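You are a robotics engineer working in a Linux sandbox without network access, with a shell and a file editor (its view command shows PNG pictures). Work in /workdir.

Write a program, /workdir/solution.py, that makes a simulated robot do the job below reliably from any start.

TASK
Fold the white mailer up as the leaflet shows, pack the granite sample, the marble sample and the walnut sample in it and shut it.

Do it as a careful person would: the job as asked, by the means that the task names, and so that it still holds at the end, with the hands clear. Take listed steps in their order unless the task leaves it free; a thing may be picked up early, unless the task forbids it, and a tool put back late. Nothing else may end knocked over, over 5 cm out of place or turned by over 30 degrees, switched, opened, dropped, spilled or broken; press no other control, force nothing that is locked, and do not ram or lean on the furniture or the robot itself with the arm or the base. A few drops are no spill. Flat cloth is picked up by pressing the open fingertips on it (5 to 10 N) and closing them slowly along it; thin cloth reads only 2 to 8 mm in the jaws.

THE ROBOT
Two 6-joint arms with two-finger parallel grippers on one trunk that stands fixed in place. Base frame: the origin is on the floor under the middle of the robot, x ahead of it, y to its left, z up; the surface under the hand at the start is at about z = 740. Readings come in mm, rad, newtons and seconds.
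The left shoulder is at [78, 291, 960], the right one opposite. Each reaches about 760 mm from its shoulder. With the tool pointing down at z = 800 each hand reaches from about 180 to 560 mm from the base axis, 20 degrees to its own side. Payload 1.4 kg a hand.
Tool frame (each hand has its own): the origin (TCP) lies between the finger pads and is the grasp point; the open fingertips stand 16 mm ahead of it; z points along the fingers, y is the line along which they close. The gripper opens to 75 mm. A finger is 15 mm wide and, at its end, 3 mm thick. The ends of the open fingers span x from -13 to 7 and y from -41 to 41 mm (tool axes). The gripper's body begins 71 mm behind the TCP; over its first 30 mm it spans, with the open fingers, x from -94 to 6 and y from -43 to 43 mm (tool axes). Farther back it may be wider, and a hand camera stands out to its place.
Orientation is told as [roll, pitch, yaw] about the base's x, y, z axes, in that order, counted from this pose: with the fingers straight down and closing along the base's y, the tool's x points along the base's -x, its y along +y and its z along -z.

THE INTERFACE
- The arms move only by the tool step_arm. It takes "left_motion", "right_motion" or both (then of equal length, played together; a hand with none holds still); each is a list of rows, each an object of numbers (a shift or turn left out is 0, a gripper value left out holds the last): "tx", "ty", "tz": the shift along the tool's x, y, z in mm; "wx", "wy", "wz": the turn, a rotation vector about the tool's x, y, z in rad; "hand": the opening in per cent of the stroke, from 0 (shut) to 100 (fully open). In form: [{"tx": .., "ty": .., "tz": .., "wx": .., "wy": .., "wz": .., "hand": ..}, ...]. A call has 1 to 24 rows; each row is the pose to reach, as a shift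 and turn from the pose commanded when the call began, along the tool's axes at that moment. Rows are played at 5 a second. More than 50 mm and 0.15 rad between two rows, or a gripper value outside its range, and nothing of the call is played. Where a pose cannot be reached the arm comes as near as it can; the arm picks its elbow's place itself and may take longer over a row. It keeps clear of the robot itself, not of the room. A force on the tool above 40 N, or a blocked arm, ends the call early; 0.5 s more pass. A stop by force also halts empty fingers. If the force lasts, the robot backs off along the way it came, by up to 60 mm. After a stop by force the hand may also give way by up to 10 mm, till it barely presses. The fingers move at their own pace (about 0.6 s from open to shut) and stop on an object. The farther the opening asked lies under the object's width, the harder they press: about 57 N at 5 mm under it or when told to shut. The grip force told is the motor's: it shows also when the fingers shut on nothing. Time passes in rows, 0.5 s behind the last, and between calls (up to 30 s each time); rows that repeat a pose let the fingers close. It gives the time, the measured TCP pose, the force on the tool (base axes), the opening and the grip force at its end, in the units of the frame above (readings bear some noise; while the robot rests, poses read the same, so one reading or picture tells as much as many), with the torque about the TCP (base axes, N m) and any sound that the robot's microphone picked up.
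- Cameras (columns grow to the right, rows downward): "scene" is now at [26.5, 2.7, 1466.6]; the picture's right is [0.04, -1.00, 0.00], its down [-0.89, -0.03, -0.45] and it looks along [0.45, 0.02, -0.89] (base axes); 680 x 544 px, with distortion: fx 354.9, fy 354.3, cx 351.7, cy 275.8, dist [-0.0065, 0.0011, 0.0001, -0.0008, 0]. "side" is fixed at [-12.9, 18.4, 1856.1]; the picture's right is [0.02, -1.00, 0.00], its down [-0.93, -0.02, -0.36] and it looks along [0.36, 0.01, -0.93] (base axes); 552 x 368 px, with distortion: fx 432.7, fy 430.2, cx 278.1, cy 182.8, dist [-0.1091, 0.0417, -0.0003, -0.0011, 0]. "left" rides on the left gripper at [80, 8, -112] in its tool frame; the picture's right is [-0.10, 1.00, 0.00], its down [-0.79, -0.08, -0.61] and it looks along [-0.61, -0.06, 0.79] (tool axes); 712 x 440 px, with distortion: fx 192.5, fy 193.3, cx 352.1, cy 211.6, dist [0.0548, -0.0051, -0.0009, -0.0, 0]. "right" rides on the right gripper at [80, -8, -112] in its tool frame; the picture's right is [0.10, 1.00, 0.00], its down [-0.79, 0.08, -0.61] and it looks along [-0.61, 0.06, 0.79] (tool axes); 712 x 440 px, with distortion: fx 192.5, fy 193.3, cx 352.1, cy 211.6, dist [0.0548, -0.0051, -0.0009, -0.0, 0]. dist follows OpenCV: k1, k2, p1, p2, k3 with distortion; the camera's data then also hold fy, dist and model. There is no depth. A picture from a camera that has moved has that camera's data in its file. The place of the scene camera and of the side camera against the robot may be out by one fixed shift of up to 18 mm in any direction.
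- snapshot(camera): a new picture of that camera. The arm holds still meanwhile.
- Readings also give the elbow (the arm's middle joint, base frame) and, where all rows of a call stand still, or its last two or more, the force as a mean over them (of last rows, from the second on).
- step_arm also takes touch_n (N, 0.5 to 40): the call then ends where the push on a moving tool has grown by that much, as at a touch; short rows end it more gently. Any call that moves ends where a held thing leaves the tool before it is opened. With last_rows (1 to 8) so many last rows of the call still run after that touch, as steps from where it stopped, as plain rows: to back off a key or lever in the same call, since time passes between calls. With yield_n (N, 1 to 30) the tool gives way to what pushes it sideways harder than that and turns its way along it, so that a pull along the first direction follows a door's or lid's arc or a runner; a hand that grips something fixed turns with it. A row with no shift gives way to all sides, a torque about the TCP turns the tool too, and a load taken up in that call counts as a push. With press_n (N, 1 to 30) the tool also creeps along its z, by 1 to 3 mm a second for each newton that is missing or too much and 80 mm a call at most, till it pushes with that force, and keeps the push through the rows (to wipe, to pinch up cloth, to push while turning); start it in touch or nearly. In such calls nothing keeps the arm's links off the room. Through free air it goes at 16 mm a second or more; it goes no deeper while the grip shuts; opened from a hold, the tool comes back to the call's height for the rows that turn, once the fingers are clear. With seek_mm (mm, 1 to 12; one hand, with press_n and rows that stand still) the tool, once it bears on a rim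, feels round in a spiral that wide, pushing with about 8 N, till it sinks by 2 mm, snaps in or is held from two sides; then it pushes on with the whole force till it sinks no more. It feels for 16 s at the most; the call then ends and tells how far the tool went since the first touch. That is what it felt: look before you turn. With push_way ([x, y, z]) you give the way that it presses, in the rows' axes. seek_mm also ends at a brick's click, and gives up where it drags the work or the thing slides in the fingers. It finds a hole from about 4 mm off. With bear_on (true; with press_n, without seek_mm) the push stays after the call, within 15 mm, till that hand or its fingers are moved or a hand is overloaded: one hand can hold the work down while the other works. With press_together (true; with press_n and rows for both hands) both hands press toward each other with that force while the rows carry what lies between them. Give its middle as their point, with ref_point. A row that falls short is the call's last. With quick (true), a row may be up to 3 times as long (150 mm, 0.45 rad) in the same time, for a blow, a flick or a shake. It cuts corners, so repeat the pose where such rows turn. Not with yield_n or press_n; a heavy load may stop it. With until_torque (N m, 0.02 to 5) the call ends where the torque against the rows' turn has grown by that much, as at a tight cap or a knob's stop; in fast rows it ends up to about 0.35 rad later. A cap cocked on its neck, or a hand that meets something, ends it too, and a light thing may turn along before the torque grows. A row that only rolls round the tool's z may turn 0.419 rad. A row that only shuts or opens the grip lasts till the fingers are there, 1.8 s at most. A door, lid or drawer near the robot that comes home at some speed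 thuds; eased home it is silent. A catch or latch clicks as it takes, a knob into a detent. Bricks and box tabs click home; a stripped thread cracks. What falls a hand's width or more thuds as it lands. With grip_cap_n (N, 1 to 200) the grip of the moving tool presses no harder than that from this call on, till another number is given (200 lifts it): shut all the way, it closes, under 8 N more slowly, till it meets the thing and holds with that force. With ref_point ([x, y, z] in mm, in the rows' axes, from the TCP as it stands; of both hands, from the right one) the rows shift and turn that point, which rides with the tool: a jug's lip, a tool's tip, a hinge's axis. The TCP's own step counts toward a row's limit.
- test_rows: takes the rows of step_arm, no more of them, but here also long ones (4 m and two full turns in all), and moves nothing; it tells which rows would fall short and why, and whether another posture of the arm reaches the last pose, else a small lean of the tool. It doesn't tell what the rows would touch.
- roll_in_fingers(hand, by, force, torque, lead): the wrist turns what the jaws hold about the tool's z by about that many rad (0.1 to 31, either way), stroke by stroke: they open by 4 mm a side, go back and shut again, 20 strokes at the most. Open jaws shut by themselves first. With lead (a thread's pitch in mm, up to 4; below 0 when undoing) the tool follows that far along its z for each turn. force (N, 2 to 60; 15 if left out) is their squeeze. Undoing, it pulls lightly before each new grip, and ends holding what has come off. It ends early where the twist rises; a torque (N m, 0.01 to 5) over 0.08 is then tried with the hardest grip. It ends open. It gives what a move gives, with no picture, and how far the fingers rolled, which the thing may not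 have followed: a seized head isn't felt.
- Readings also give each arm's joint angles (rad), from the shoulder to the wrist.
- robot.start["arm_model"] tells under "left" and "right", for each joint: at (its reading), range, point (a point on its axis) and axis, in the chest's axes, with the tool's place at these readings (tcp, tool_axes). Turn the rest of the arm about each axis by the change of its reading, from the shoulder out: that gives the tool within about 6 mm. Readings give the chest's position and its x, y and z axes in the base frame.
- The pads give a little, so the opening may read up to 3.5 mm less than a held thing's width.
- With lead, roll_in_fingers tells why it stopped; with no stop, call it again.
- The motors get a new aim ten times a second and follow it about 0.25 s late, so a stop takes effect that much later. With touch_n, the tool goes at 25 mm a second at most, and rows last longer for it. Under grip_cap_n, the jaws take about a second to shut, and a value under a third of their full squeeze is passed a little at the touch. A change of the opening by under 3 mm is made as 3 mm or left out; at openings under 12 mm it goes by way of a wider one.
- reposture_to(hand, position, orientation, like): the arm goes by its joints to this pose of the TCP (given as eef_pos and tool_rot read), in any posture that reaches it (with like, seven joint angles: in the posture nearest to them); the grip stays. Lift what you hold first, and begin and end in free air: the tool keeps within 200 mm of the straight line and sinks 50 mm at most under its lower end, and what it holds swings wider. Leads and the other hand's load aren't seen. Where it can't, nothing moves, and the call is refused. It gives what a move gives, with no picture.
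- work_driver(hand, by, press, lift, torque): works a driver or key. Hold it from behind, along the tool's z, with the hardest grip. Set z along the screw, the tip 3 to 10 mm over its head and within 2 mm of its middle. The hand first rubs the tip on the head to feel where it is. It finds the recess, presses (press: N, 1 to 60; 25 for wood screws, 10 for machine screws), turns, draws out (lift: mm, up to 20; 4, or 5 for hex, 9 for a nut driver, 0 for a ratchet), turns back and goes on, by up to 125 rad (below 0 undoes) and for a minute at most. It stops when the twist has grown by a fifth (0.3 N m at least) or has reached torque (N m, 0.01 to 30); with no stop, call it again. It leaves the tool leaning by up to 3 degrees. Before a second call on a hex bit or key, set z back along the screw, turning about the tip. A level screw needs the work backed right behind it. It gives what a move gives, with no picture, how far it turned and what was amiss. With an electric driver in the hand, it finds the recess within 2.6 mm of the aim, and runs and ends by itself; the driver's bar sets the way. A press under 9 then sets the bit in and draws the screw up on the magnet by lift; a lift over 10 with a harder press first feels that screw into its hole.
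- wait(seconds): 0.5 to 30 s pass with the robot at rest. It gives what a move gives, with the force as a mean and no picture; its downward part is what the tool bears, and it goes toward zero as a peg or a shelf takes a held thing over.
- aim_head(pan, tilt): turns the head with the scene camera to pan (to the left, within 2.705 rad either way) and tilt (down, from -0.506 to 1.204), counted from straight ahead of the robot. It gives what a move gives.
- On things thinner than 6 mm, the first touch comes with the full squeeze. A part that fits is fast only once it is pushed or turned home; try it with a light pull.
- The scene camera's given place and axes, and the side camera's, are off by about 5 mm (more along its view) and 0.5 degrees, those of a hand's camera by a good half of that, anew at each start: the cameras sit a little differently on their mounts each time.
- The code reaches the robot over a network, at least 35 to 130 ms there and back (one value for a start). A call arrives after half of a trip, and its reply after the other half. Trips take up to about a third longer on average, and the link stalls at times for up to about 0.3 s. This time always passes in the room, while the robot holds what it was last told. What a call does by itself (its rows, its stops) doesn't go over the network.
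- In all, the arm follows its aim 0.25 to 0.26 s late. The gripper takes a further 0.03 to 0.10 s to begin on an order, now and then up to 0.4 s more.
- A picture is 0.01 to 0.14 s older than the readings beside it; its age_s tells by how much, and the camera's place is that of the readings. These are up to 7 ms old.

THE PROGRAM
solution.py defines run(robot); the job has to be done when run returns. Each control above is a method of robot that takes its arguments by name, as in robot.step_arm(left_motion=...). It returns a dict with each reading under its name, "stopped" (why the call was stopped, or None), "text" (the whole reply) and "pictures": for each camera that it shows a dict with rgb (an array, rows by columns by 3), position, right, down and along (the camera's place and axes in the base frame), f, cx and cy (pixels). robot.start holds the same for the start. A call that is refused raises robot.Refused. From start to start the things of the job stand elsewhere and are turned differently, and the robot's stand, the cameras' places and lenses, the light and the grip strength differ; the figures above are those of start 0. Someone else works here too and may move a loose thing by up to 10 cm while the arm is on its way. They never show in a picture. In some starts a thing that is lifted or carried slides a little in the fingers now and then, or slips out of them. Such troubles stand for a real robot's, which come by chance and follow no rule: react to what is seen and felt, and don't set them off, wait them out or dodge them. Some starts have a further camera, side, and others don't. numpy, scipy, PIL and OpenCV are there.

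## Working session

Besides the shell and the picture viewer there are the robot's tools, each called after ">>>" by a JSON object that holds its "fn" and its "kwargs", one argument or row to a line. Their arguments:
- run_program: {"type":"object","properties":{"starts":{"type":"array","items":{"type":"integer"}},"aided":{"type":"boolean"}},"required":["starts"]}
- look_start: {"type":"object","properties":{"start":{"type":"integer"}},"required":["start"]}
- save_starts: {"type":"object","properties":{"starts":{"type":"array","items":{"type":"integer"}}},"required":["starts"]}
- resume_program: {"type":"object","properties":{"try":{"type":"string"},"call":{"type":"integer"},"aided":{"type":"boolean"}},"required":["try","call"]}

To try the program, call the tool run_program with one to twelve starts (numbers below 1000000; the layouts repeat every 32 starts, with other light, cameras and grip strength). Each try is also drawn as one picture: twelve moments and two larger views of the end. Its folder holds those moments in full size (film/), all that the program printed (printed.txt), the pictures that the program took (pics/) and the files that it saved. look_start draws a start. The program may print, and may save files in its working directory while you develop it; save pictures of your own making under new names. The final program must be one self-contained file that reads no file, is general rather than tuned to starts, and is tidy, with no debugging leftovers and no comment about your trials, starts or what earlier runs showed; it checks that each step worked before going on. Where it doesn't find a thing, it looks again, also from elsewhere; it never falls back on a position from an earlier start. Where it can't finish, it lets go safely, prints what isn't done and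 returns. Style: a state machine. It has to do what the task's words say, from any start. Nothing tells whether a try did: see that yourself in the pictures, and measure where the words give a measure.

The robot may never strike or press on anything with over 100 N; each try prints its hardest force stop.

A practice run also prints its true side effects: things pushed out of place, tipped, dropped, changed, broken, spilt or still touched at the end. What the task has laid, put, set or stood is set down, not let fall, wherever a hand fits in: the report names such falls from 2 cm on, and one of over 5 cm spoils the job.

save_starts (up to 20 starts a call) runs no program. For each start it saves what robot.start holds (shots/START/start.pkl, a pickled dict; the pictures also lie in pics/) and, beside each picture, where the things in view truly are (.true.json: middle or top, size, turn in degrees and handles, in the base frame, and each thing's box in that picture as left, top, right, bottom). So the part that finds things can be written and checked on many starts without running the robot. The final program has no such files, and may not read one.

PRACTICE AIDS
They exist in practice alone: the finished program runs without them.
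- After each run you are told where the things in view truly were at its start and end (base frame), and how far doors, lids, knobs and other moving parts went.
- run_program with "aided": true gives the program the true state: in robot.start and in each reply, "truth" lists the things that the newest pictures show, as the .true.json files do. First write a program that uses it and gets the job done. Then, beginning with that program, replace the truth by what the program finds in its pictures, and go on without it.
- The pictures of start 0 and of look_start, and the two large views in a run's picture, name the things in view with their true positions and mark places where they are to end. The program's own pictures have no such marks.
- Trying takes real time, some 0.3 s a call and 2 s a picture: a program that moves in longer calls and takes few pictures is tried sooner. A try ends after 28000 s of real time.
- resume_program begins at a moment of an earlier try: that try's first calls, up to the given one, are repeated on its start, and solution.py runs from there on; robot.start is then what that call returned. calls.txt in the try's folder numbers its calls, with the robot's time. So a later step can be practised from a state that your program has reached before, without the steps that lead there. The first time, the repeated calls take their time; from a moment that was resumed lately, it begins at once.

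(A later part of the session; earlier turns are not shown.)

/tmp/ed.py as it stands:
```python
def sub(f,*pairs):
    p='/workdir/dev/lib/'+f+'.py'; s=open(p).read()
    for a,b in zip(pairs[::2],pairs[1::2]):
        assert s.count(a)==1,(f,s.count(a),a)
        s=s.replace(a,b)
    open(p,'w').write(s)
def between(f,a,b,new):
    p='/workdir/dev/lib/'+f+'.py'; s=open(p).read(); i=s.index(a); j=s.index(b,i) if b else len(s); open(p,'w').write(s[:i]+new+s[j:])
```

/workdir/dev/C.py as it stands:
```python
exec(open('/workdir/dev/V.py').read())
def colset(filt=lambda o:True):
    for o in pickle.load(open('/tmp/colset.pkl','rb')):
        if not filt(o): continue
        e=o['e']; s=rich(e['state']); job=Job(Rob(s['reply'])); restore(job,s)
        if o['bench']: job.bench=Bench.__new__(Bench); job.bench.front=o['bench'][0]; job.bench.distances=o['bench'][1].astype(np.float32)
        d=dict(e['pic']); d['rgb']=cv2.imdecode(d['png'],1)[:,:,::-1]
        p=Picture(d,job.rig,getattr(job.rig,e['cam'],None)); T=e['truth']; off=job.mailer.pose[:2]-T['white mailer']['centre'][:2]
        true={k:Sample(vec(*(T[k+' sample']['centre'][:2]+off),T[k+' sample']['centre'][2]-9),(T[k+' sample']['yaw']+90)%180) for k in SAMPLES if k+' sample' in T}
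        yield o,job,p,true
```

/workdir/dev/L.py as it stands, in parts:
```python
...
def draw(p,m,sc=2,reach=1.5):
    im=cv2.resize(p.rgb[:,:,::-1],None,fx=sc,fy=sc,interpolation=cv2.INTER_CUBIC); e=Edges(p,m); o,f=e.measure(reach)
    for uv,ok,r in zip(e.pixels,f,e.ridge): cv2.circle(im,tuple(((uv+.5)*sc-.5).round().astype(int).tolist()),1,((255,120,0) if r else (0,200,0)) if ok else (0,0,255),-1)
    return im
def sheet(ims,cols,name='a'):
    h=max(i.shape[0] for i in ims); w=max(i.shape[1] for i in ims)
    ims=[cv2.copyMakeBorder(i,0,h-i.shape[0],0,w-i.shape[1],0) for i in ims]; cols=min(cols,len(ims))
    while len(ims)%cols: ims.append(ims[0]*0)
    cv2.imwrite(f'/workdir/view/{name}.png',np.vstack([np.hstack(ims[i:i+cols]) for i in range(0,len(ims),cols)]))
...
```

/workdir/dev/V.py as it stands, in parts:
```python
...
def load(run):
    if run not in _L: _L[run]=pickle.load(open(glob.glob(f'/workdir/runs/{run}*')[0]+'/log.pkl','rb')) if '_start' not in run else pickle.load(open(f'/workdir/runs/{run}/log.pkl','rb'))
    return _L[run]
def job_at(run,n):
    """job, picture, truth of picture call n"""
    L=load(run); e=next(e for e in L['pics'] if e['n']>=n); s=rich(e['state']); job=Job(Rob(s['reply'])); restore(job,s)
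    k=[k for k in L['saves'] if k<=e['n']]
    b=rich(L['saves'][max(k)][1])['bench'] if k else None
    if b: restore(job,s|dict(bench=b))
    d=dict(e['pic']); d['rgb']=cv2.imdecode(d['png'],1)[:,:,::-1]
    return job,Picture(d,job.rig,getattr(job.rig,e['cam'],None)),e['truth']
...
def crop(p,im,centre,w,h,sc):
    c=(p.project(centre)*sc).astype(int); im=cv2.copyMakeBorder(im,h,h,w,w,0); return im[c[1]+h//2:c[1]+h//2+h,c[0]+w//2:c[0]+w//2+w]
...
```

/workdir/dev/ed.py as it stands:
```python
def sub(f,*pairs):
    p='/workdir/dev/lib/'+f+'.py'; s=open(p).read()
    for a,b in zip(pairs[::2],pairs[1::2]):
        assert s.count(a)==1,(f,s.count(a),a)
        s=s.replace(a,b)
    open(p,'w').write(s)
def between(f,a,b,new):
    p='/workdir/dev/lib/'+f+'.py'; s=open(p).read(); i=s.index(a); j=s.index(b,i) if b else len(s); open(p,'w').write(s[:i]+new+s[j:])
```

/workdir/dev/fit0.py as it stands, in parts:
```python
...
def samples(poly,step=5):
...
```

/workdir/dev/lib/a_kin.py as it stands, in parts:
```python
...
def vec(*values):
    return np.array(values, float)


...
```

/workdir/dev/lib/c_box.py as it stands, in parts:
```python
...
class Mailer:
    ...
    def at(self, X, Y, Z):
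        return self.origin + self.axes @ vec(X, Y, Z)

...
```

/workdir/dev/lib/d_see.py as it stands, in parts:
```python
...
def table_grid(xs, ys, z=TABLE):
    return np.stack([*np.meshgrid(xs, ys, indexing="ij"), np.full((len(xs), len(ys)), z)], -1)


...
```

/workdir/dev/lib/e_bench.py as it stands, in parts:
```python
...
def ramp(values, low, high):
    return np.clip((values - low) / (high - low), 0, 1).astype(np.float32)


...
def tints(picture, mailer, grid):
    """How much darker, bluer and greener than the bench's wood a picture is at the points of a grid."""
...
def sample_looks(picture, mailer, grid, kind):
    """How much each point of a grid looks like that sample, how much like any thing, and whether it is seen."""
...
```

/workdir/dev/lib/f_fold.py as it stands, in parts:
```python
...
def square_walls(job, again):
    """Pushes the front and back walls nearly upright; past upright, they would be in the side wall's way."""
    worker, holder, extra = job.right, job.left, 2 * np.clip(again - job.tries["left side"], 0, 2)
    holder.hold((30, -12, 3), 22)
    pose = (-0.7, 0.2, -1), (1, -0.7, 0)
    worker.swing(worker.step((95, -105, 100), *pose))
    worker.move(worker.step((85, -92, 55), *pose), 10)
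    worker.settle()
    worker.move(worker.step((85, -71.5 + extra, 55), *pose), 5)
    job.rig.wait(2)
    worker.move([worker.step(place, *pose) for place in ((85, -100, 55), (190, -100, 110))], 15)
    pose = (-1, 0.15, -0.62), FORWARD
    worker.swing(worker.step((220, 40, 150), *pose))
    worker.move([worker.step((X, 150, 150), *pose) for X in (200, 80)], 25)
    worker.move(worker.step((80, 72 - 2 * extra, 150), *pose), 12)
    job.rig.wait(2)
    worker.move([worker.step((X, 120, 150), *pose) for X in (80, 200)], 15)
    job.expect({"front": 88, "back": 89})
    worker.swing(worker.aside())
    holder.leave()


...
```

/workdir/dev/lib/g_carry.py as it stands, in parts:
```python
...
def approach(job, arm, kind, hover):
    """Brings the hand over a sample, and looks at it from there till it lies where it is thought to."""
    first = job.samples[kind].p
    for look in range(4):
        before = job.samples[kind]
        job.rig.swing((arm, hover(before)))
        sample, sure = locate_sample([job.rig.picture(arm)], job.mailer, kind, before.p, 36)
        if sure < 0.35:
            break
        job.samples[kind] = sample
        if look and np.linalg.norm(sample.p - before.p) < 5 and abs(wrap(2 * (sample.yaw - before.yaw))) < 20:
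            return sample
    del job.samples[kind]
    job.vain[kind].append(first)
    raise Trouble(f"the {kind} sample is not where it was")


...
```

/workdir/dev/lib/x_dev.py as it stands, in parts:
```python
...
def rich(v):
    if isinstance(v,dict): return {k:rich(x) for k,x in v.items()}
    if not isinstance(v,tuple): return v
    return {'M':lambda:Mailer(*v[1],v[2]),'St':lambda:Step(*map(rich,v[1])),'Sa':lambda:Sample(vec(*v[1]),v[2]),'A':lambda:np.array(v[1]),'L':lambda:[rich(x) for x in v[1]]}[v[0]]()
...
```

```bash
cd /workdir/dev; sed -n '/>>> pack walnut  t/,$p' ../runs/093_start101/log.txt | cut -c1-260 | sed -E 's/ front=.* gra=/ gra=/' | head -44; grep -A8 ">>> pack marble  t" ../runs/093_start104/log.txt | cut -c1-200; grep -m1 -A2 ">>> find samples" ../runs/093_start101/log.txt | cut -c1-250
```

```text
[506] >>> pack walnut  t=930 real=1098
[508]    locate walnut [ 432. -389.   64.] 0.14 [ 468. -359.  749.    0.]
[508]    TROUBLE <run_path>.Trouble: the walnut sample is not where it was ['pack_sample 1921', 'approach 1861']
[524]    = [383.2  -7.6 -88.5]/[384. -10. -89.] gra=in[-51.   4.]/[387.  42. 752. 179.] mar=in[0. 4.]/[385. -10. 752.   1.] wal=?/[ 468. -359.  749.    0.]
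[524] >>> find samples 1 t=947 real=1111
[532]    = [383.3  -7.7 -88.5]/[384. -10. -89.] gra=in[-51.   4.]/[387.  42. 752. 179.] mar=in[0. 4.]/[385. -10. 752.   1.] wal=[ 469. -353.    0.]/[ 468. -359.  749.    0.]
[532] >>> pack walnut 1 t=951 real=1121
[534]    locate walnut [ 469. -357.    0.] 0.34 [ 468. -359.  749.    0.]
[534]    TROUBLE <run_path>.Trouble: the walnut sample is not where it was ['pack_sample 1921', 'approach 1861']
[550]    = [382.9  -8.1 -88.5]/[384. -10. -89.] gra=in[-51.   4.]/[387.  42. 752. 179.] mar=in[0. 4.]/[385. -10. 752.   1.] wal=?/[ 468. -359.  749.    0.]
[550] >>> find samples 2 t=968 real=1133
[558]    = [383.5  -8.  -88.4]/[384. -10. -89.] gra=in[-51.   4.]/[387.  42. 752. 179.] mar=in[0. 4.]/[385. -10. 752.   1.] wal=[ 471. -355.  172.]/[ 468. -359.  749.    0.]
[558] >>> pack walnut 2 t=975 real=1144
[560]    locate walnut [ 467. -357.    4.] 0.42 [ 468. -359.  749.    0.]
[562]    locate walnut [ 469. -355.    0.] 0.33 [ 468. -359.  749.    0.]
[562]    TROUBLE <run_path>.Trouble: the walnut sample is not where it was ['pack_sample 1921', 'approach 1861']
[578]    = [382.9  -7.8 -88.4]/[384. -10. -89.] gra=in[-51.   4.]/[387.  42. 752. 179.] mar=in[0. 4.]/[385. -10. 752.   1.] wal=?/[ 468. -359.  749.    0.]
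[578] >>> find samples 3 t=994 real=1159
[586]    = [382.9  -7.8 -88.5]/[384. -10. -89.] gra=in[-51.   4.]/[387.  42. 752. 179.] mar=in[0. 4.]/[385. -10. 752.   1.] wal=[ 469. -353.    0.]/[ 468. -359.  749.    0.]
[586] >>> pack walnut 3 t=998 real=1170
[588]    locate walnut [ 469. -357.    0.] 0.33 [ 468. -359.  749.    0.]
[588]    TROUBLE <run_path>.Trouble: the walnut sample is not where it was ['pack_sample 1921', 'approach 1861']
[604]    = [382.9  -7.9 -88.6]/[384. -10. -89.] gra=in[-51.   4.]/[387.  42. 752. 179.] mar=in[0. 4.]/[385. -10. 752.   1.] wal=?/[ 468. -359.  749.    0.]
[604] >>> find samples 4 t=1015 real=1183
[612]    = [383.   -8.1 -88.4]/[384. -10. -89.] gra=in[-51.   4.]/[387.  42. 752. 179.] mar=in[0. 4.]/[385. -10. 752.   1.] wal=[ 469. -355.  176.]/[ 468. -359.  749.    0.]
[612] >>> pack walnut 4 t=1023 real=1194
[614]    locate walnut [ 467. -357.    4.] 0.35 [ 468. -359.  749.    0.]
[614]    TROUBLE <run_path>.Trouble: the walnut sample is not where it was ['pack_sample 1921', 'approach 1861']
[630]    = [383.2  -7.7 -88.6]/[384. -10. -89.] gra=in[-51.   4.]/[387.  42. 752. 179.] mar=in[0. 4.]/[385. -10. 752.   1.] wal=?/[ 468. -359.  749.    0.]
[630] >>> find samples 5 t=1040 real=1208
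[642]    = [383.3  -8.6 -88.6]/[384. -10. -89.] gra=in[-51.   4.]/[387.  42. 752. 179.] mar=in[0. 4.]/[385. -10. 752.   1.] wal=?/[ 468. -359.  749.    0.]
[642] >>> find samples 6 t=1050 real=1225
[654]    = [383.5  -7.9 -88.5]/[384. -10. -89.] gra=in[-51.   4.]/[387.  42. 752. 179.] mar=in[0. 4.]/[385. -10. 752.   1.] wal=?/[ 468. -359.  749.    0.]
[654] >>> find samples 7 t=1060 real=1244
[666]    = [383.5  -7.8 -88.5]/[384. -10. -89.] gra=in[-51.   4.]/[387.  42. 752. 179.] mar=in[0. 4.]/[385. -10. 752.   1.] wal=?/[ 468. -359.  749.    0.]
[666] >>> find samples 8 t=1070 real=1261
[678]    = [383.8  -8.3 -88.5]/[384. -10. -89.] gra=in[-51.   4.]/[387.  42. 752. 179.] mar=in[0. 4.]/[385. -10. 752.   1.] wal=?/[ 468. -359.  749.    0.]
[678] >>> find samples 9 t=1080 real=1277
[690]    = [383.5  -7.3 -88.5]/[384. -10. -89.] gra=in[-51.   4.]/[387.  42. 752. 179.] mar=in[0. 4.]/[385. -10. 752.   1.] wal=?/[ 468. -359.  749.    0.]
[690] >>> find samples 10 t=1090 real=1293
[702]    = [383.6  -7.8 -88.4]/[384. -10. -89.] gra=in[-51.   4.]/[387.  42. 752. 179.] mar=in[0. 4.]/[385. -10. 752.   1.] wal=?/[ 468. -359.  749.    0.]
[702] >>> find samples 11 t=1101 real=1310
[714]    = [383.3  -8.  -88.6]/[384. -10. -89.] gra=in[-51.   4.]/[387.  42. 752. 179.] mar=in[0. 4.]/[385. -10. 752.   1.] wal=?/[ 468. -359.  749.    0.]
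[714] STOPPED at find samples t=1111 real=1328
[452] >>> pack marble  t=855 real=1078
[454]    locate marble [621. 277.   4.] 0.52 [657. 283. 749.   5.]
[456]    locate marble [657. 277.   4.] 0.70 [657. 283. 749.   5.]
[458]    locate marble [693. 283.  92.] 0.01 [657. 283. 749.   5.]
[458]    TROUBLE <run_path>.Trouble: the marble sample is not where it was ['pack_sample 1921', 'approach 1861']
[475]    track 3 share 0.86 moved 3.2 [383.1 -11.5 -88.9]
[475]    = [383.1 -11.5 -88.9]/[380.  -6. -88.] front=88/89 back=90/89 rw=-9/-10 ri=90/86  gra=in[-51.   4.]/[383.  40. 752.   1.] mar=?/[657. 283. 749.   5.] wal=[ 573. -402.   32.]/[ 573. -395.  749
[475] >>> find samples 1 t=882 real=1100
[483]    = [382.9 -11.4 -88.9]/[380.  -6. -88.] front=88/89 back=90/89 rw=-10/-10 ri=90/86  gra=in[-51.   4.]/[383.  40. 752.   1.] mar=[665. 276.   4.]/[657. 283. 749.   5.] wal=[ 573. -402.   32.]/[
[35] >>> find samples  t=45 real=49
[43]    = [ 420.6 -160.5  -21.6]/[ 419. -163.  -22.]  gra=[515. 312. 112.]/[514. 308. 749. 110.] mar=[410. 298. 156.]/[412. 296. 749. 165.] wal=[ 404. -425.  172.]/[ 399. -427.  749.  177.]
[43] >>> clear bench  t=54 real=65
```

```bash
cd /workdir/dev; cat lib/e_bench.py
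```

```text
# ---------------------------------------------------------------- the bench and the samples

SAMPLES = "granite", "marble", "walnut"
SAMPLE_CORNERS = vec(*[(x, y, z) for x in (-40, 40) for y in (-22, 22) for z in (0, 18)])
CELL = 5.0
MAP_X, MAP_Y = np.arange(50, 1000, CELL), np.arange(-750, 750, CELL)


def ramp(values, low, high):
    return np.clip((values - low) / (high - low), 0, 1).astype(np.float32)


def covered(picture, mailer, grid, margin, within=np.inf):
    """Which points of a grid are in line with the mailer (or, within 1, behind it), with a margin of so many cells."""
    depth = card_depth(mailer.frames(), picture.place, grid.reshape(-1, 3)).min(0).reshape(grid.shape[:2])
    return cv2.dilate((depth < within).astype(np.uint8), np.ones((2 * margin + 1,) * 2)) > 0


def tints(picture, mailer, grid):
    """How much darker, bluer and greener than the bench's wood a picture is at the points of a grid."""
    middle = table_grid(np.arange(320, 620, 12.0), np.arange(-480, 480, 12.0))
    bare = picture.shows(middle) & ~covered(picture, mailer, middle, 1)
    colours = picture.from_above(picture.logs, middle)[bare if bare.sum() > 20 else ...].reshape(-1, 3)
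    blueness = colours[:, 2] - colours[:, 0]
    wood = np.median(colours[blueness < np.percentile(blueness, 15) + 0.17], axis=0)
    red, green, blue = np.moveaxis(picture.from_above(picture.logs, grid) - wood, -1, 0)
    return -green, blue - red, green - red


class Bench:
    """The bench's front edge, and how far each place on it is from the leaflet and from its other edges."""

    def __init__(self, picture, mailer):
        grid = table_grid(MAP_X, MAP_Y)
        dark, blue, _ = tints(picture, mailer, grid)
        seen = picture.shows(grid) & ~covered(picture, mailer, grid, 3)
        wood = (blue < 0.16) & (dark < 0.55)
        middle = seen & (np.abs(grid[..., 1]) < 450)
        share = (middle & wood & (dark < 0.4)).sum(1) / np.maximum(middle.sum(1), 1)
        self.front = MAP_X[np.argmax(np.cumsum((0.5 - share) * (MAP_X < 420)))] + CELL / 2
        other = (seen & ~wood & (grid[..., 0] > self.front + 10)).astype(np.uint8)
        other = cv2.morphologyEx(cv2.medianBlur(other, 3), cv2.MORPH_OPEN, np.ones((13, 13)))
        self.distances = cv2.distanceTransform(1 - other, cv2.DIST_L2, 5) * CELL

    def room(self, points):
        cells = np.clip((points[..., :2] - [MAP_X[0], MAP_Y[0]]) / CELL + 0.5, 0, vec(*self.distances.shape) - 1)
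        return self.distances[cells[..., 0].astype(int), cells[..., 1].astype(int)]


# A sample's middle, on the surface that it lies on, and the way (degrees) of its long side.
Sample = namedtuple("Sample", "p yaw")


def sample_looks(picture, mailer, grid, kind):
    """How much each point of a grid looks like that sample, how much like any thing, and whether it is seen."""
    dark, blue, green = tints(picture, mailer, grid)
    hue, card = green - blue / 3, covered(picture, mailer, grid, 1)  # wood and white have no hue
    if kind == "marble":
        own = ramp(hue, 0.025, 0.06) * ramp(blue, 0.1, 0.2) * np.where(card, ramp(dark, -0.15, 0), 1)
    elif kind == "walnut":
        own = ramp(-hue, 0.02, 0.05) * ramp(dark, -0.1, 0.15) * ramp(blue, 0.42, 0.3)
    else:
        grain = cv2.GaussianBlur(np.abs(picture.bright - cv2.medianBlur(picture.bright, 5)), (0, 0), 1.5)
        own = ramp(picture.from_above(grain, grid), 0.008, 0.03) * ramp(blue, 0.08, 0.18) * ramp(hue, 0.08, 0.04)
    thing = np.maximum(own, ramp(blue, 0.12, 0.24) * ~card)
    steep = np.linalg.norm(grid - picture.place, axis=-1) < 2.2 * (picture.place[2] - TABLE)
    return own, thing, (steep & picture.shows(grid) & ~covered(picture, mailer, grid, 0, 1)).astype(np.float32)


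def sample_shape(picture, sample, cell, size):
    """The sample as a picture shows it, in a square grid at half its height."""
    corners = SAMPLE_CORNERS @ turn(EZ, sample.yaw).T + sample.p
    rays = corners - picture.place
    flat = picture.place + rays * ((sample.p[2] + 9 - picture.place[2]) / rays[:, 2:]) - sample.p
    shape = np.zeros((size, size), np.uint8)
    outline = cv2.convexHull(((flat[:, 1::-1] / cell + size // 2) * 16).astype(np.int32))
    return cv2.fillConvexPoly(shape, outline, 1, shift=4).astype(np.float32)


def locate_sample(pictures, mailer, kind, near, reach=30):
    """The sample of that kind within reach of a place, and how sure that is (0 to 1)."""
    cell, half = 2.0, 32
    offsets = np.arange(-half - reach // 2, half + reach // 2 + 1) * cell
    grid = table_grid(near[0] + offsets, near[1] + offsets, near[2] + 9)
    looks = [sample_looks(picture, mailer, grid, kind) for picture in pictures]
    best = -np.inf, None, 0.0
    for yaw in range(0, 180, 4):
        score = own_sum = seen_sum = 0
        for picture, (own, thing, seen) in zip(pictures, looks):
            shape = sample_shape(picture, Sample(near, yaw), cell, 2 * half + 1)
            rim = cv2.dilate(shape, np.ones((9, 9))) - shape
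            score += cv2.matchTemplate((own / 2 + thing - 0.45) * seen, shape - rim, cv2.TM_CCORR)
            own_sum += cv2.matchTemplate(own * seen, shape - rim, cv2.TM_CCORR) / shape.sum()
            seen_sum += cv2.matchTemplate(seen, shape, cv2.TM_CCORR) / shape.sum()
        i, j = np.unravel_index(score.argmax(), score.shape)
        if score[i, j] > best[0]:
            found = Sample(vec(*grid[i + half, j + half, :2], near[2]), yaw)
            best = score[i, j], found, own_sum[i, j] / max(seen_sum[i, j], 0.8)
    return best[1:]


def search_sample(pictures, mailer, bench, kind, slack, vain):
    """The sample of that kind, wherever on the bench the pictures show it, or None.

    Places at the bench's rim count for less, and so do those where it has been looked for in vain.
    """
    def distrust(points):
        x, y, _ = np.moveaxis(points, -1, 0)
        rim = (bench.room(points) < 30) | (x < bench.front) | (x > 760) | (np.abs(y) > 525)
        return 0.18 * rim + 0.1 * sum(np.linalg.norm(points - place, axis=-1) < 45 for place in vain)

    grid = table_grid(MAP_X, MAP_Y, TABLE + 9)
    total, count = 0, 0
    for picture in pictures:
        own, _, seen = sample_looks(picture, mailer, grid, kind)
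        total, count = total + own * seen, count + seen
    own = total / np.maximum(count, 1)
    score = cv2.GaussianBlur(own, (0, 0), 3) - cv2.GaussianBlur(own, (0, 0), 9)
    beyond = grid[..., 0] - bench.front
    score *= (beyond > 15 - 40 * (bench.front < 210)) & (beyond < 600) & (np.abs(grid[..., 1]) < 560)
    score *= (bench.room(grid) > 0) * np.exp(-4 * distrust(grid))
    tried = []
    for _ in range(3):
        i, j = np.unravel_index(score.argmax(), score.shape)
        tried.append(locate_sample(pictures, mailer, kind, vec(MAP_X[i], MAP_Y[j], TABLE)))
        score *= np.linalg.norm(grid - grid[i, j], axis=-1) > 50
    sample, sure = max([(sample, sure - distrust(sample.p)) for sample, sure in tried], key=lambda pair: pair[1])
    return sample if sure + slack > (0.56 if kind == "granite" else 0.42) else None
```

```bash
cd /workdir/dev; cat > /tmp/a.py <<'E'
exec(open('/workdir/dev/V.py').read())
run='093_start101'
ims=[]
for n in (534,):
    job,p,T=job_at(run,n)
    ims.append(p.rgb[:,:,::-1].copy())
    t=vec(469,-357,740)
    off=np.arange(-70,71)*1.0
    grid=table_grid(t[0]+off,t[1]+off,749)
    dark,blue,green=tints(p,job.mailer,grid); hue=green-blue/3
    inner=(slice(40,100),slice(55,85)); outer=(slice(40,100),slice(0,25))
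    for nm,v in(('dark',dark),('blue',blue),('hue',hue)): print(nm,np.percentile(v[inner],[10,50,90]).round(3).tolist(),np.percentile(v[outer],[10,50,90]).round(3).tolist())
    own=sample_looks(p,job.mailer,grid,'walnut')[0]
    maps=[cv2.resize(cv2.cvtColor(np.clip(m*255,0,255).astype(np.uint8),cv2.COLOR_GRAY2BGR),(220,220)) for m in (ramp(dark,-.2,.8),ramp(-hue,-.05,.1),own,ramp(blue,-.3,.4))]
    ims.append(np.vstack([np.hstack(maps[:2]),np.hstack(maps[2:])]))
cv2.imwrite('/workdir/view/a.png',np.hstack(ims))
E
python3 /tmp/a.py; cat t_sam4.py; cat t_col.py | head -40
```

```text
dark [-0.131, 0.351, 0.468] [0.039, 0.103, 0.169]
blue [0.114, 0.159, 0.285] [-0.023, 0.027, 0.138]
hue [-0.035, -0.022, 0.017] [-0.002, 0.001, 0.007]
exec(open('/workdir/dev/C.py').read())
kinds=sys.argv[1].split(','); 
if len(sys.argv)>2: exec(open(sys.argv[2]).read())
rng=np.random.default_rng(0); R={}; F=[]; trip=[]; count=Counter()
for o,job,p,true in colset():
    m=job.mailer
    if o['name']=='find samples' and job.bench:
        trip=([] if o['cam']=='scene' else trip)+[p]
        if len(trip)==3 and count[o['run'],'f']<3:
            count[o['run'],'f']+=1
            for k in kinds:
                if k not in true or true[k].p[2]>741: continue
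                best=[]; _l=locate_sample
                def locate_sample(*a): r=_l(*a); best.append(r); return r
                search_sample(trip,m,job.bench,k,0); locate_sample=_l
                ok=[r[1] for r in best if np.linalg.norm(r[0].p-true[k].p)<22]; bad=[r[1] for r in best if np.linalg.norm(r[0].p-true[k].p)>45]
                F.append((k,max(ok or [0]),max(bad or [0]),o['run'][9:],o['n']))
        continue
    if o['cam']=='scene': continue
    for k in kinds:
        t=true.get(k)
        if t is None or t.p[2]>745 or np.linalg.norm((t.p-p.arm.pose().p)[:2])>60 or count[o['run'],k,t.p[2]>741]>3: continue
        inbox=t.p[2]>741; count[o['run'],k,inbox]+=1
        s,sure=locate_sample([p],m,k,t.p+[*rng.normal(0,4,2),0],36)
        null=max(locate_sample([p],m,k,t.p+[*d,0],20)[1] for d in ([(0,-100*p.arm.side),(-80,-50)] if not inbox else [(0,58),(0,-58)]))
        R.setdefault((k,inbox),[]).append((abs(wrap(2*(s.yaw-t.yaw)))/2,sure,null,o['run'][9:],o['n'],np.linalg.norm((s.p-t.p)[:2])))
for k,v in R.items():
    a=np.array([x[:3] for x in v]); print(k,len(v),'yaw med/max %.1f %.1f'%(np.median(a[:,0]),a[:,0].max()),'sure min/med %.2f %.2f'%(a[:,1].min(),np.median(a[:,1])),'null max %.2f'%a[:,2].max(),
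      [(x[3],x[4],round(x[0]),round(float(x[1]),2),round(float(x[2]),2),round(x[5])) for x in v if x[0]>8 or x[1]<.4 or x[2]>.25 or x[5]>12][:12])
for k in kinds:
    v=[x for x in F if x[0]==k]; print('search',k,len(v),'true med %.2f false max %.2f'%(np.median([x[1] for x in v]),max(x[2] for x in v)),[(x[3],x[4],round(float(x[1]),2),round(float(x[2]),2)) for x in v if x[1]<.48+.1*(k=='granite') or x[2]>.3+.14*(k=='granite')][:16])
exec(open('/workdir/dev/V.py').read())
import os
runs=sorted(os.path.basename(r) for r in glob.glob('/workdir/runs/0[5-9]?_start*') if os.path.exists(r+'/log.pkl'))
seen=set(); out=[]
for run in runs[::-1]:
    st=run.split('start')[1]
    try: L=load(run); L["saves"].items()
    except Exception as e: continue
    S=sorted((n,name) for n,(name,_) in L['saves'].items())
    if st in seen or not any(nm=='find samples' for _,nm in S): _L.clear(); continue
    seen.add(st)
    for e in L['pics']:
        name=[nm for n,nm in S if n<e['n']][-1]
        if not name or name.split()[0] not in('find','clear','pack') or 'white mailer' not in e['truth']: continue
        try: job,p,T=job_at(run,e['n'])
        except Exception: continue
        out.append(dict(run=run,n=e['n'],name=name,cam=e['cam'],e=e,bench=job.bench and (job.bench.front,job.bench.distances.astype(np.uint8))))
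        if sum(o['run']==run for o in out)>60: break
    _L.clear()
pickle.dump(out,open('/tmp/colset.pkl','wb')); print(len(seen),len(out),sorted(map(int,seen)))
```

View /workdir/view/a.png

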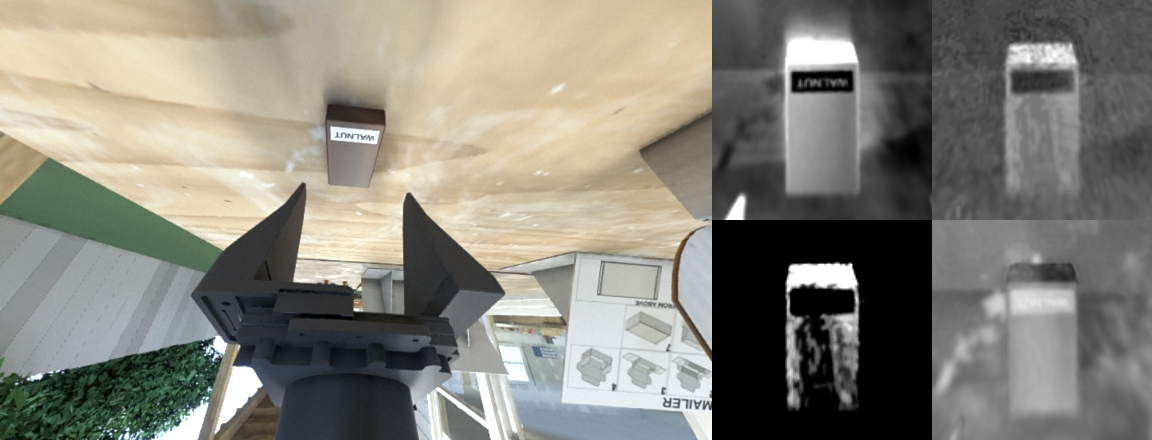

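```bash
cd /workdir/dev; cat C.py; time python3 t_col.py; cat > /tmp/c2.py <<'E'
src=open('/workdir/dev/lib/e_bench.py').read()
src=src[src.index('def sample_looks'):src.index('def sample_shape')].replace('own = ramp(-hue, 0.02, 0.05) *','own = ramp(0.016 * ramp(dark, 0.1, 0.4) - hue, 0.02, 0.05) *')
exec(src)
E
(python3 t_sam4.py walnut > /tmp/o1.txt 2>&1 &  python3 t_sam4.py walnut /tmp/c2.py > /tmp/o2.txt 2>&1; wait); cat /tmp/o1.txt /tmp/o2.txt
```

```text
exec(open('/workdir/dev/V.py').read())
def colset(filt=lambda o:True):
    for o in pickle.load(open('/tmp/colset.pkl','rb')):
        if not filt(o): continue
        e=o['e']; s=rich(e['state']); job=Job(Rob(s['reply'])); restore(job,s)
        if o['bench']: job.bench=Bench.__new__(Bench); job.bench.front=o['bench'][0]; job.bench.distances=o['bench'][1].astype(np.float32)
        d=dict(e['pic']); d['rgb']=cv2.imdecode(d['png'],1)[:,:,::-1]
        p=Picture(d,job.rig,getattr(job.rig,e['cam'],None)); T=e['truth']; off=job.mailer.pose[:2]-T['white mailer']['centre'][:2]
        true={k:Sample(vec(*(T[k+' sample']['centre'][:2]+off),T[k+' sample']['centre'][2]-9),(T[k+' sample']['yaw']+90)%180) for k in SAMPLES if k+' sample' in T}
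        yield o,job,p,true
70 2945 [0, 1, 2, 4, 5, 6, 9, 10, 12, 13, 14, 15, 20, 21, 32, 33, 34, 35, 36, 37, 38, 39, 40, 41, 42, 43, 44, 45, 46, 47, 48, 49, 50, 51, 52, 53, 64, 65, 66, 67, 68, 69, 70, 71, 72, 73, 74, 75, 76, 77, 78, 79, 80, 81, 82, 83, 84, 85, 96, 97, 98, 100, 101, 102, 104, 105, 106, 107, 109, 113]
Traceback (most recent call last):
  File "/workdir/dev/t_sam4.py", line 15, in <module>
    search_sample(trip,m,job.bench,k,0); locate_sample=_l
    ~~~~~~~~~~~~~^^^^^^^^^^^^^^^^^^^^^^
TypeError: search_sample() missing 1 required positional argument: 'vain'
Traceback (most recent call last):
  File "/workdir/dev/t_sam4.py", line 15, in <module>
    search_sample(trip,m,job.bench,k,0); locate_sample=_l
    ~~~~~~~~~~~~~^^^^^^^^^^^^^^^^^^^^^^
TypeError: search_sample() missing 1 required positional argument: 'vain'
real	0m37.467s
user	0m34.184s
sys	0m3.286s
```

```bash
cd /workdir/dev; sed -i 's/job.bench,k,0);/job.bench,k,0,[]);/' t_sam4.py; export OMP_NUM_THREADS=1; time (python3 t_sam4.py walnut > /tmp/o1.txt 2>&1 &  python3 t_sam4.py walnut /tmp/c2.py > /tmp/o2.txt 2>&1; wait); cat /tmp/o1.txt /tmp/o2.txt | cut -c1-900
```

```text
('walnut', np.False_) 204 yaw med/max 1.0 17.0 sure min/med 0.30 0.74 null max 0.48 [('101', 534, 4, 0.3, 0.0, 2), ('101', 562, 0, 0.32, 0.0, 3), ('101', 588, 0, 0.3, 0.0, 1), ('79', 543, 17, 0.61, 0.48, 19), ('41', 100, 2, 0.84, 0.0, 14), ('4', 523, 15, 0.37, 0.0, 5)]
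('walnut', np.True_) 65 yaw med/max 2.0 6.0 sure min/med 0.54 0.71 null max 0.30 [('113', 541, 3, 0.78, 0.3, 5), ('105', 570, 3, 0.59, 0.14, 17), ('104', 546, 1, 0.72, 0.22, 32), ('97', 542, 4, 0.67, 0.21, 30), ('85', 507, 3, 0.66, 0.21, 20), ('83', 516, 3, 0.66, 0.17, 19), ('82', 522, 2, 0.72, 0.22, 19), ('80', 550, 1, 0.71, 0.21, 21), ('78', 575, 6, 0.55, 0.15, 17), ('76', 549, 4, 0.68, 0.21, 29), ('96', 518, 3, 0.66, 0.22, 20), ('74', 543, 0, 0.61, 0.2, 30)]
search walnut 156 true med 0.71 false max 0.24 [('104', 43, 0.47, 0.0), ('84', 43, 0.0, 0.01), ('79', 43, 0.0, 0.0), ('72', 43, 0.46, 0.0), ('52', 43, 0.0, 0.03), ('47', 44, 0.18, 0.0), ('20', 37, 0.0, 0.01), ('20', 598, 0.0, 0.01), ('15', 37, 0.0, 0.0), ('15', 770, 0.0, 0.0)]
('walnut', np.False_) 204 yaw med/max 1.0 67.0 sure min/med 0.42 0.77 null max 0.54 [('79', 543, 21, 0.54, 0.54, 15), ('73', 63, 67, 0.63, 0.07, 5), ('71', 494, 1, 0.75, 0.25, 6), ('71', 496, 1, 0.76, 0.26, 7), ('42', 46, 26, 0.58, 0.08, 10), ('42', 58, 39, 0.6, 0.02, 6), ('41', 100, 2, 0.81, 0.02, 16), ('9', 56, 3, 0.7, 0.37, 9), ('9', 58, 3, 0.7, 0.27, 11), ('1', 775, 0, 0.68, 0.4, 1), ('4', 523, 15, 0.42, 0.01, 4)]
('walnut', np.True_) 65 yaw med/max 1.0 5.0 sure min/med 0.59 0.77 null max 0.30 [('113', 541, 1, 0.81, 0.3, 5), ('106', 541, 1, 0.82, 0.27, 6), ('105', 570, 1, 0.63, 0.23, 15), ('104', 546, 5, 0.75, 0.22, 32), ('97', 542, 4, 0.75, 0.2, 30), ('85', 507, 3, 0.7, 0.22, 20), ('82', 522, 2, 0.75, 0.22, 17), ('80', 550, 1, 0.73, 0.21, 19), ('78', 575, 2, 0.6, 0.2, 15), ('76', 549, 4, 0.71, 0.29, 29), ('96', 518, 3, 0.69, 0.24, 18), ('74', 543, 0, 0.7, 0.23, 28)]
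search walnut 156 true med 0.75 false max 0.33 [('84', 43, 0.0, 0.06), ('79', 43, 0.0, 0.02), ('71', 43, 0.69, 0.33), ('66', 44, 0.71, 0.31), ('69', 486, 0.78, 0.33), ('52', 43, 0.0, 0.08), ('47', 44, 0.2, 0.01), ('20', 37, 0.0, 0.06), ('20', 598, 0.0, 0.02), ('15', 37, 0.0, 0.01), ('15', 770, 0.0, 0.03)]
real	4m55.925s
user	9m16.693s
sys	0m25.224s
```

```bash
cd /workdir/dev; python3 - <<'E'
exec(open('/workdir/dev/ed.py').read())
sub('g_carry','''    first = job.samples[kind].p
''','''    first, least = job.samples[kind].p, max(0.35 - 0.07 * len(job.vain[kind]), 0.17)  # a sheen can pale it
''','''        if sure < 0.35:
            break
''','''        if sure < least:
            break
''')
sub('f_fold','(80, 72 - 2 * extra, 150)','(80, 75 - 2 * extra, 150)')
E
for r in 091_start78 093_start106 091_start67; do echo $r; sed -n '/>>> shut lid  t/,$p' ../runs/$r/log.txt | cut -c1-210; done; grep -h "force on" ../runs/09[13]_*/log.txt | cut -c1-120; grep -l "force on" ../runs/09[13]_*/log.txt
```

```text
091_start78
[640] >>> shut lid  t=1142 real=1251
[657]    ! step_arm ['stopped in row 18 (right hand): the held thing left the tool; the commanded pose is now the measured one']
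[672]    track 3 share 0.82 moved 4.4 [374.4 -62.8 -88.8]
[672]    = [374.4 -62.8 -88.8]/[374. -62. -89.] front=90/90 back=92/91 lid=50/91 tuck=88/63 lw=88/95 lt=90/95 li=90/86 rw=91/98 
[672] >>> shut lid 1 t=1208 real=1324
[680]    track 2 share 0.88 moved 4.1 [375.7 -61.4 -88.9]
[696]    track 3 share 0.90 moved 8.8 [380.  -58.  -90.1]
[696]    = [380.  -58.  -90.1]/[379. -60. -90.] front=90/89 back=92/91 lid=90/92 tuck=88/89 lw=91/95 li=90/86 rw=91/98 
[696] FINISHED t=1253 real=1369
093_start106
[611] >>> shut lid  t=1102 real=1247
[628]    ! step_arm ['stopped in row 18 (right hand): the held thing left the tool; the commanded pose is now the measured one']
[643]    track 3 share 0.76 moved 6.1 [378.2 -10.4 -85. ]
[643]    = [378.2 -10.4 -85. ]/[383. -12. -85.] front=90/90 back=92/91 lid=52/91 tuck=92/60 lw=89/96 lt=90/94 li=90/85 rw=91/96 
[643] >>> shut lid 1 t=1168 real=1334
[646]    track 2 share 0.87 moved 4.4 [378.2 -14.6 -84.8]
[666]    track 3 share 0.87 moved 7.5 [384.4  -8.9 -85. ]
[666]    = [384.4  -8.9 -85. ]/[388. -10. -85.] front=89/89 back=93/91 lid=90/92 tuck=88/88 lw=91/96 lt=90/94 li=90/85 rw=91/96 
[666] FINISHED t=1213 real=1387
091_start67
[616] >>> shut lid  t=1110 real=1247
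[633]    track 2 share 0.85 moved 3.9 [387.9 -22.4 -90.7]
[634]    ! step_arm ['stopped in row 24 (right hand): the held thing left the tool; the commanded pose is now the measured one']
[649]    track 3 share 0.82 moved 4.0 [386.9 -19.  -90.5]
[649]    = [386.9 -19.  -90.5]/[380. -29. -90.] front=88/90 back=95/91 lid=88/36 tuck=90/61 lw=91/94 lt=90/94 li=90/86 rw=91/94 
[649] >>> press lid  t=1177 real=1322
[651]    track 1 share 0.88 moved 6.0 [387.4 -24.2 -91. ]
[662]    = [387.8 -18.9 -90.6]/[380. -29. -90.] front=87/89 back=95/91 lid=87/91 tuck=90/88 lw=91/94 lt=90/94 li=90/86 rw=91/94 
[662] >>> press lid 1 t=1197 real=1339
[664]    track 1 share 0.89 moved 5.4 [386.7 -24.2 -90.6]
[669]    track 2 share 0.82 moved 6.4 [387.6 -25.3 -90.5]
[676]    track 3 share 0.83 moved 6.4 [388.2 -19.  -90.5]
[676]    = [388.2 -19.  -90.5]/[380. -29. -90.] front=87/89 back=95/91 lid=87/91 tuck=90/88 lw=91/94 lt=90/94 li=90/86 rw=91/94 
[676] FINISHED t=1217 real=1356
[363]    ! step_arm ['stopped in row 4 (right hand): the force on the tool passed its limit at 40 N (the readings are fr
[470]    ! step_arm ['stopped in row 4 (left hand): the force on the tool passed its limit at 40 N (the readings are fro
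[340]    ! step_arm ['stopped in row 4 (right hand): the force on the tool passed its limit at 40 N (the readings are fr
[355]    ! step_arm ['stopped in row 4 (right hand): the force on the tool passed its limit at 40 N (the readings are fr
[441]    ! step_arm ['stopped in row 4 (left hand): the force on the tool passed its limit at 40 N (the readings are fro
[408]    ! step_arm ['stopped in row 4 (right hand): the force on the tool passed its limit at 40 N (the readings are fr
../runs/091_start78/log.txt
../runs/091_start79/log.txt
../runs/091_start83/log.txt
../runs/093_start100/log.txt
../runs/093_start101/log.txt
../runs/093_start102/log.txt
```

```bash
cd /workdir/dev; cat > /tmp/a.py <<'E'
exec(open('/workdir/dev/V.py').read())
ims=[]
for run,ns in (('091_start78',(670,671,672)),('093_start106',(641,642,643))):
    for n in ns:
        job,p,T=job_at(run,n); m=rich(load(run)['saves'][ns[-1]][1])['mailer']; s=1.5*(1 if p.arm else 1.6)
        ims.append(crop(p,draw(p,m,s),m.at(0,0,60),400,300,s))
sheet(ims,3)
E
python3 /tmp/a.py; sed -n '/^def doubt/,$p' lib/d_see.py | head -120
```

```text
def doubt(name, low, high):
    """The two ends of the range in which a crease may stand."""
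    return {name: low}, {name: high}


def scan(pictures, mailer, low, high):
    """The folds between low and high that suit the pictures best, unless the present ones suit them better."""
    sweep = 0.0
    for name in low:
        k = NAMES.index(name)
        radii = np.linalg.norm(np.cross(EDGE_PLACE[edges_of([name])] - CREASES[k], CREASE_AXES[k]), axis=1)
        sweep += radii.max() * math.radians(abs(high[name] - low[name]))
    tries = [{name: low[name] + (high[name] - low[name]) * t for name in low}
             for t in np.linspace(0, 1, int(sweep / 3.2) + 2)] + [{name: mailer.folds[name] for name in low}]
    return max(tries, key=lambda folds: likeness(pictures, mailer.changed(folds))
               - max(abs(folds[name] - mailer.folds[name]) for name in folds) / 30)


def track(pictures, mailer, doubts):
    """Fits the mailer to the pictures, trying out the doubtful folds. Gives the share of its edges that is found."""
    unsure = [name for low, _ in doubts for name in low]
    for picture in pictures:
        picture.place, picture.axes = picture.camera()
    camera_spread = np.outer([1 + picture.strain / 4 for picture in pictures], [1, 1, 1, 0.003, 0.003, 0.003])
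    fit(pictures, mailer, [], [10, 10, 3], camera_spread, (7, 5, 3, 2), ~edges_of(unsure))
    for _ in range(2 if len(doubts) > 1 else 1):
        for low, high in doubts:
            mailer.folds.update(scan(pictures, mailer, low, high))
        spread = [2, 2, 1] + [8 if name in unsure else 4 for name in NAMES[1:]]
        fit(pictures, mailer, NAMES[1:], spread, camera_spread, (4, 3, 2, 1.5))
    found, expected = support(pictures, mailer)
    return found / max(expected, 40)


# ---------------------------------------------------------------- calibration

class Calibration:
    """Finds the errors of the arms and cameras from pictures of the flat blank."""

    def __init__(self):
        self.sightings = []

    def add(self, picture, blank):
        """Takes in a picture, if the blank's edges are well found in it."""
        known = sum(other.terms is picture.terms for other, *_ in self.sightings)
        tries = [np.zeros(3)] + [way * axis for axis in np.eye(3) * 0.05 for way in (-1, 1)] * (known < 3)
        for nudge in tries:
            picture.place, picture.axes = picture.camera()
            picture.axes = picture.axes @ rot(nudge)
            reaches = (24, 16) * (known < 3) + (10, 6, 4, 2.5, 2, 2)
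            information = fit([picture], blank.changed(), [], [1e-3] * 3, [15] * 3 + [0.07] * 3, reaches)
            found, expected = support([picture], blank)
            if found > max(60, 0.7 * expected):
                noise = np.linalg.inv(information[3:, 3:]) + np.diag([0.5 ** 2] * 3 + [0.002 ** 2] * 3)
                seen = blank.local(picture.place), blank.axes.T @ picture.axes
                sighting = picture, blank, seen, np.linalg.cholesky(np.linalg.inv(noise)).T
                self.sightings.append((*sighting, self.slopes(*sighting)))
                self.solve()
                return True
        return False

    def forget(self, blank):
        """Drops the pictures of a blank that did not lie still."""
        for picture, *_ in self.sightings:
            picture.terms[:] = 0
        self.sightings = [sighting for sighting in self.sightings if sighting[1] is not blank]
        if self.sightings:
            self.solve()

    @staticmethod
    def misfit(picture, blank, seen, weights):
        place, axes = picture.camera()
        return weights @ np.concatenate([place - blank.at(*seen[0]), rotvec(axes @ (blank.axes @ seen[1]).T)])

    def slopes(self, picture, blank, *rest):
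        """The arrays of unknowns that bear on a sighting, their spreads, and its misfit's slopes for them."""
        now, blocks = self.misfit(picture, blank, *rest), []
        for values, spread in ((picture.terms, picture.spread), (blank.pose, vec(1e3, 1e3, 1e3))):
            columns = []
            for k, step in enumerate(np.minimum(spread / 100, 0.05)):
                values[k] += step
                columns.append((self.misfit(picture, blank, *rest) - now) / step)
                values[k] -= step
            blocks.append((values, spread, np.array(columns).T))
        return blocks

    def solve(self):
        blocks = {id(values): (values, spread) for *_, own in self.sightings for values, spread, _ in own}
        starts = dict(zip(blocks, np.cumsum([0] + [len(values) for values, _ in blocks.values()])))
        spread = np.concatenate([spread for _, spread in blocks.values()])
        for k in range(4):
            normal = np.eye(len(spread))
            pull = np.concatenate([values for values, _ in blocks.values()]) / spread * (spread < 1e3)
            for *sighting, own in self.sightings:
                misfit, row = self.misfit(*sighting), np.zeros((6, len(spread)))
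                for values, scale, slopes in own:
                    row[:, starts[id(values)]:starts[id(values)] + len(values)] = slopes * scale
                weight = 1 / (1 + misfit @ misfit / 30) if k else 1
                normal += weight * row.T @ row
                pull += weight * row.T @ misfit
            change = np.linalg.solve(normal, -pull) * spread
            for key, (values, _) in blocks.items():
                values += change[starts[key]:starts[key] + len(values)]
```

View /workdir/view/a.png

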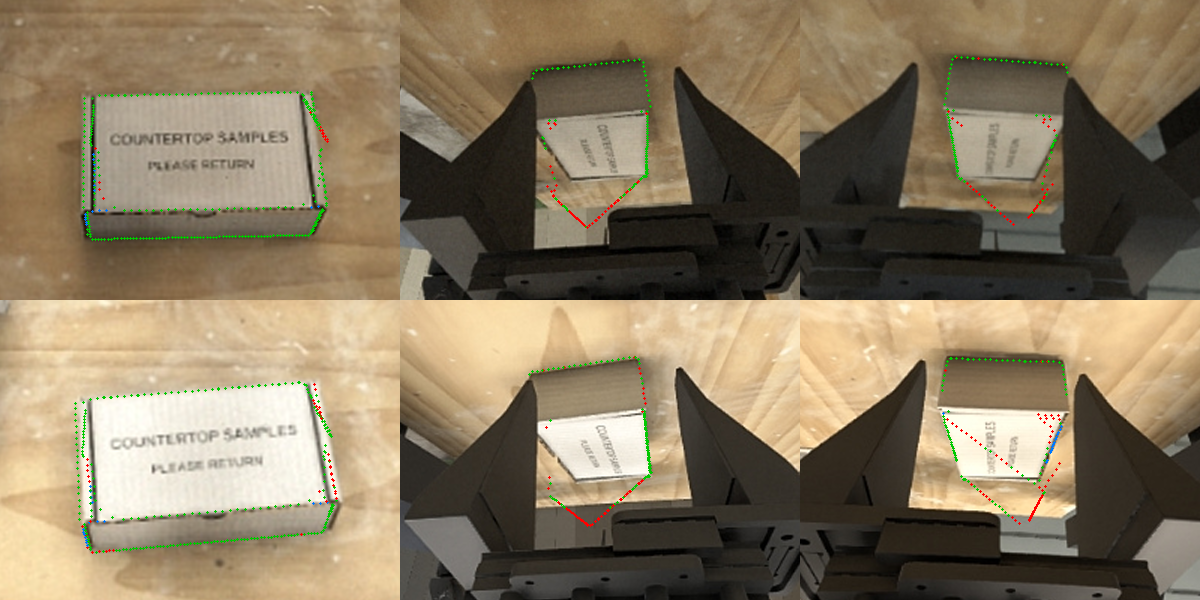

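```bash
cd /workdir/dev; sed -n '/^def support/,/^def search_mailer/p' lib/d_see.py | head -60; grep -n "^def \|^class \|    def " lib/d_see.py; cat t_lid.py
```

```text
def support(pictures, mailer, chosen=slice(None), reach=1.5):
    """How many of the mailer's edge points are found where they should be, and how many should be seen."""
    found = [Edges(picture, mailer, chosen).measure(reach)[1] for picture in pictures]
    return sum(hits.sum() for hits in found), sum(len(hits) for hits in found)


def table_grid(xs, ys, z=TABLE):
    return np.stack([*np.meshgrid(xs, ys, indexing="ij"), np.full((len(xs), len(ys)), z)], -1)


def search_mailer(picture, mailer, yaws):
8:class Picture:
11:    def __init__(self, data, rig, arm=None):
24:    def camera(self):
32:    def project(self, points):
43:    def framed(self, points):
48:    def shows(self, points):
59:    def look_up(self, image, pixels):
62:    def from_above(self, image, points):
67:    def across(self, points, outward, along):
78:def card_depth(frames, eye, points):
88:class Edges:
91:    def __init__(self, picture, mailer, chosen=slice(None)):
118:    def responses(self, reach):
130:    def measure(self, reach):
140:    def slopes(self, mailer, folds):
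152:def fit(pictures, mailer, folds, spread, camera_spread, reaches, chosen=slice(None)):
183:def support(pictures, mailer, chosen=slice(None), reach=1.5):
189:def table_grid(xs, ys, z=TABLE):
193:def search_mailer(picture, mailer, yaws):
215:def edges_of(names):
220:def likeness(pictures, mailer):
230:def doubt(name, low, high):
235:def scan(pictures, mailer, low, high):
248:def track(pictures, mailer, doubts):
266:class Calibration:
269:    def __init__(self):
272:    def add(self, picture, blank):
291:    def forget(self, blank):
300:    def misfit(picture, blank, seen, weights):
304:    def slopes(self, picture, blank, *rest):
316:    def solve(self):
# how does the tracker read the shut lid?
exec(open('/workdir/dev/V.py').read())
import sys
def last_looks(run):
    L=load(run); out=[]
    ns=sorted(L['saves']); 
    for a,b in zip(ns,ns[1:]):
        if L['saves'][a][0]=='shut lid': out.append([e['n'] for e in L['pics'] if a<e['n']<=b][-3:])
    return out
for run in sys.argv[1:]:
    for ns in last_looks(run):
        job,_,T=job_at(run,ns[0]); ps=[job_at(run,n)[1] for n in ns]; T=job_at(run,ns[-1])[2]
        m=job.mailer.changed(); t=time.time(); share=track(ps,m,STATES['shut lid'].doubts)
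        shut=m.changed(dict(lid=90,tuck=88,back=90))
        lk={a:round(likeness(ps,m.changed(dict(lid=a,back=90,tuck=88)))) for a in (50,60,70,75,80,83,86,88,90,92)}
        print(run,ns,f"share {share:.2f} before lid={job.fold('lid'):.0f} -> back={m.folds['back']:.0f} lid={m.folds['lid']:.0f} tuck={m.folds['tuck']:.0f} truth {T['white mailer lid']['now']:.0f}" if 'white mailer lid' in T else T.keys(),lk,f'{time.time()-t:.1f}s')
```

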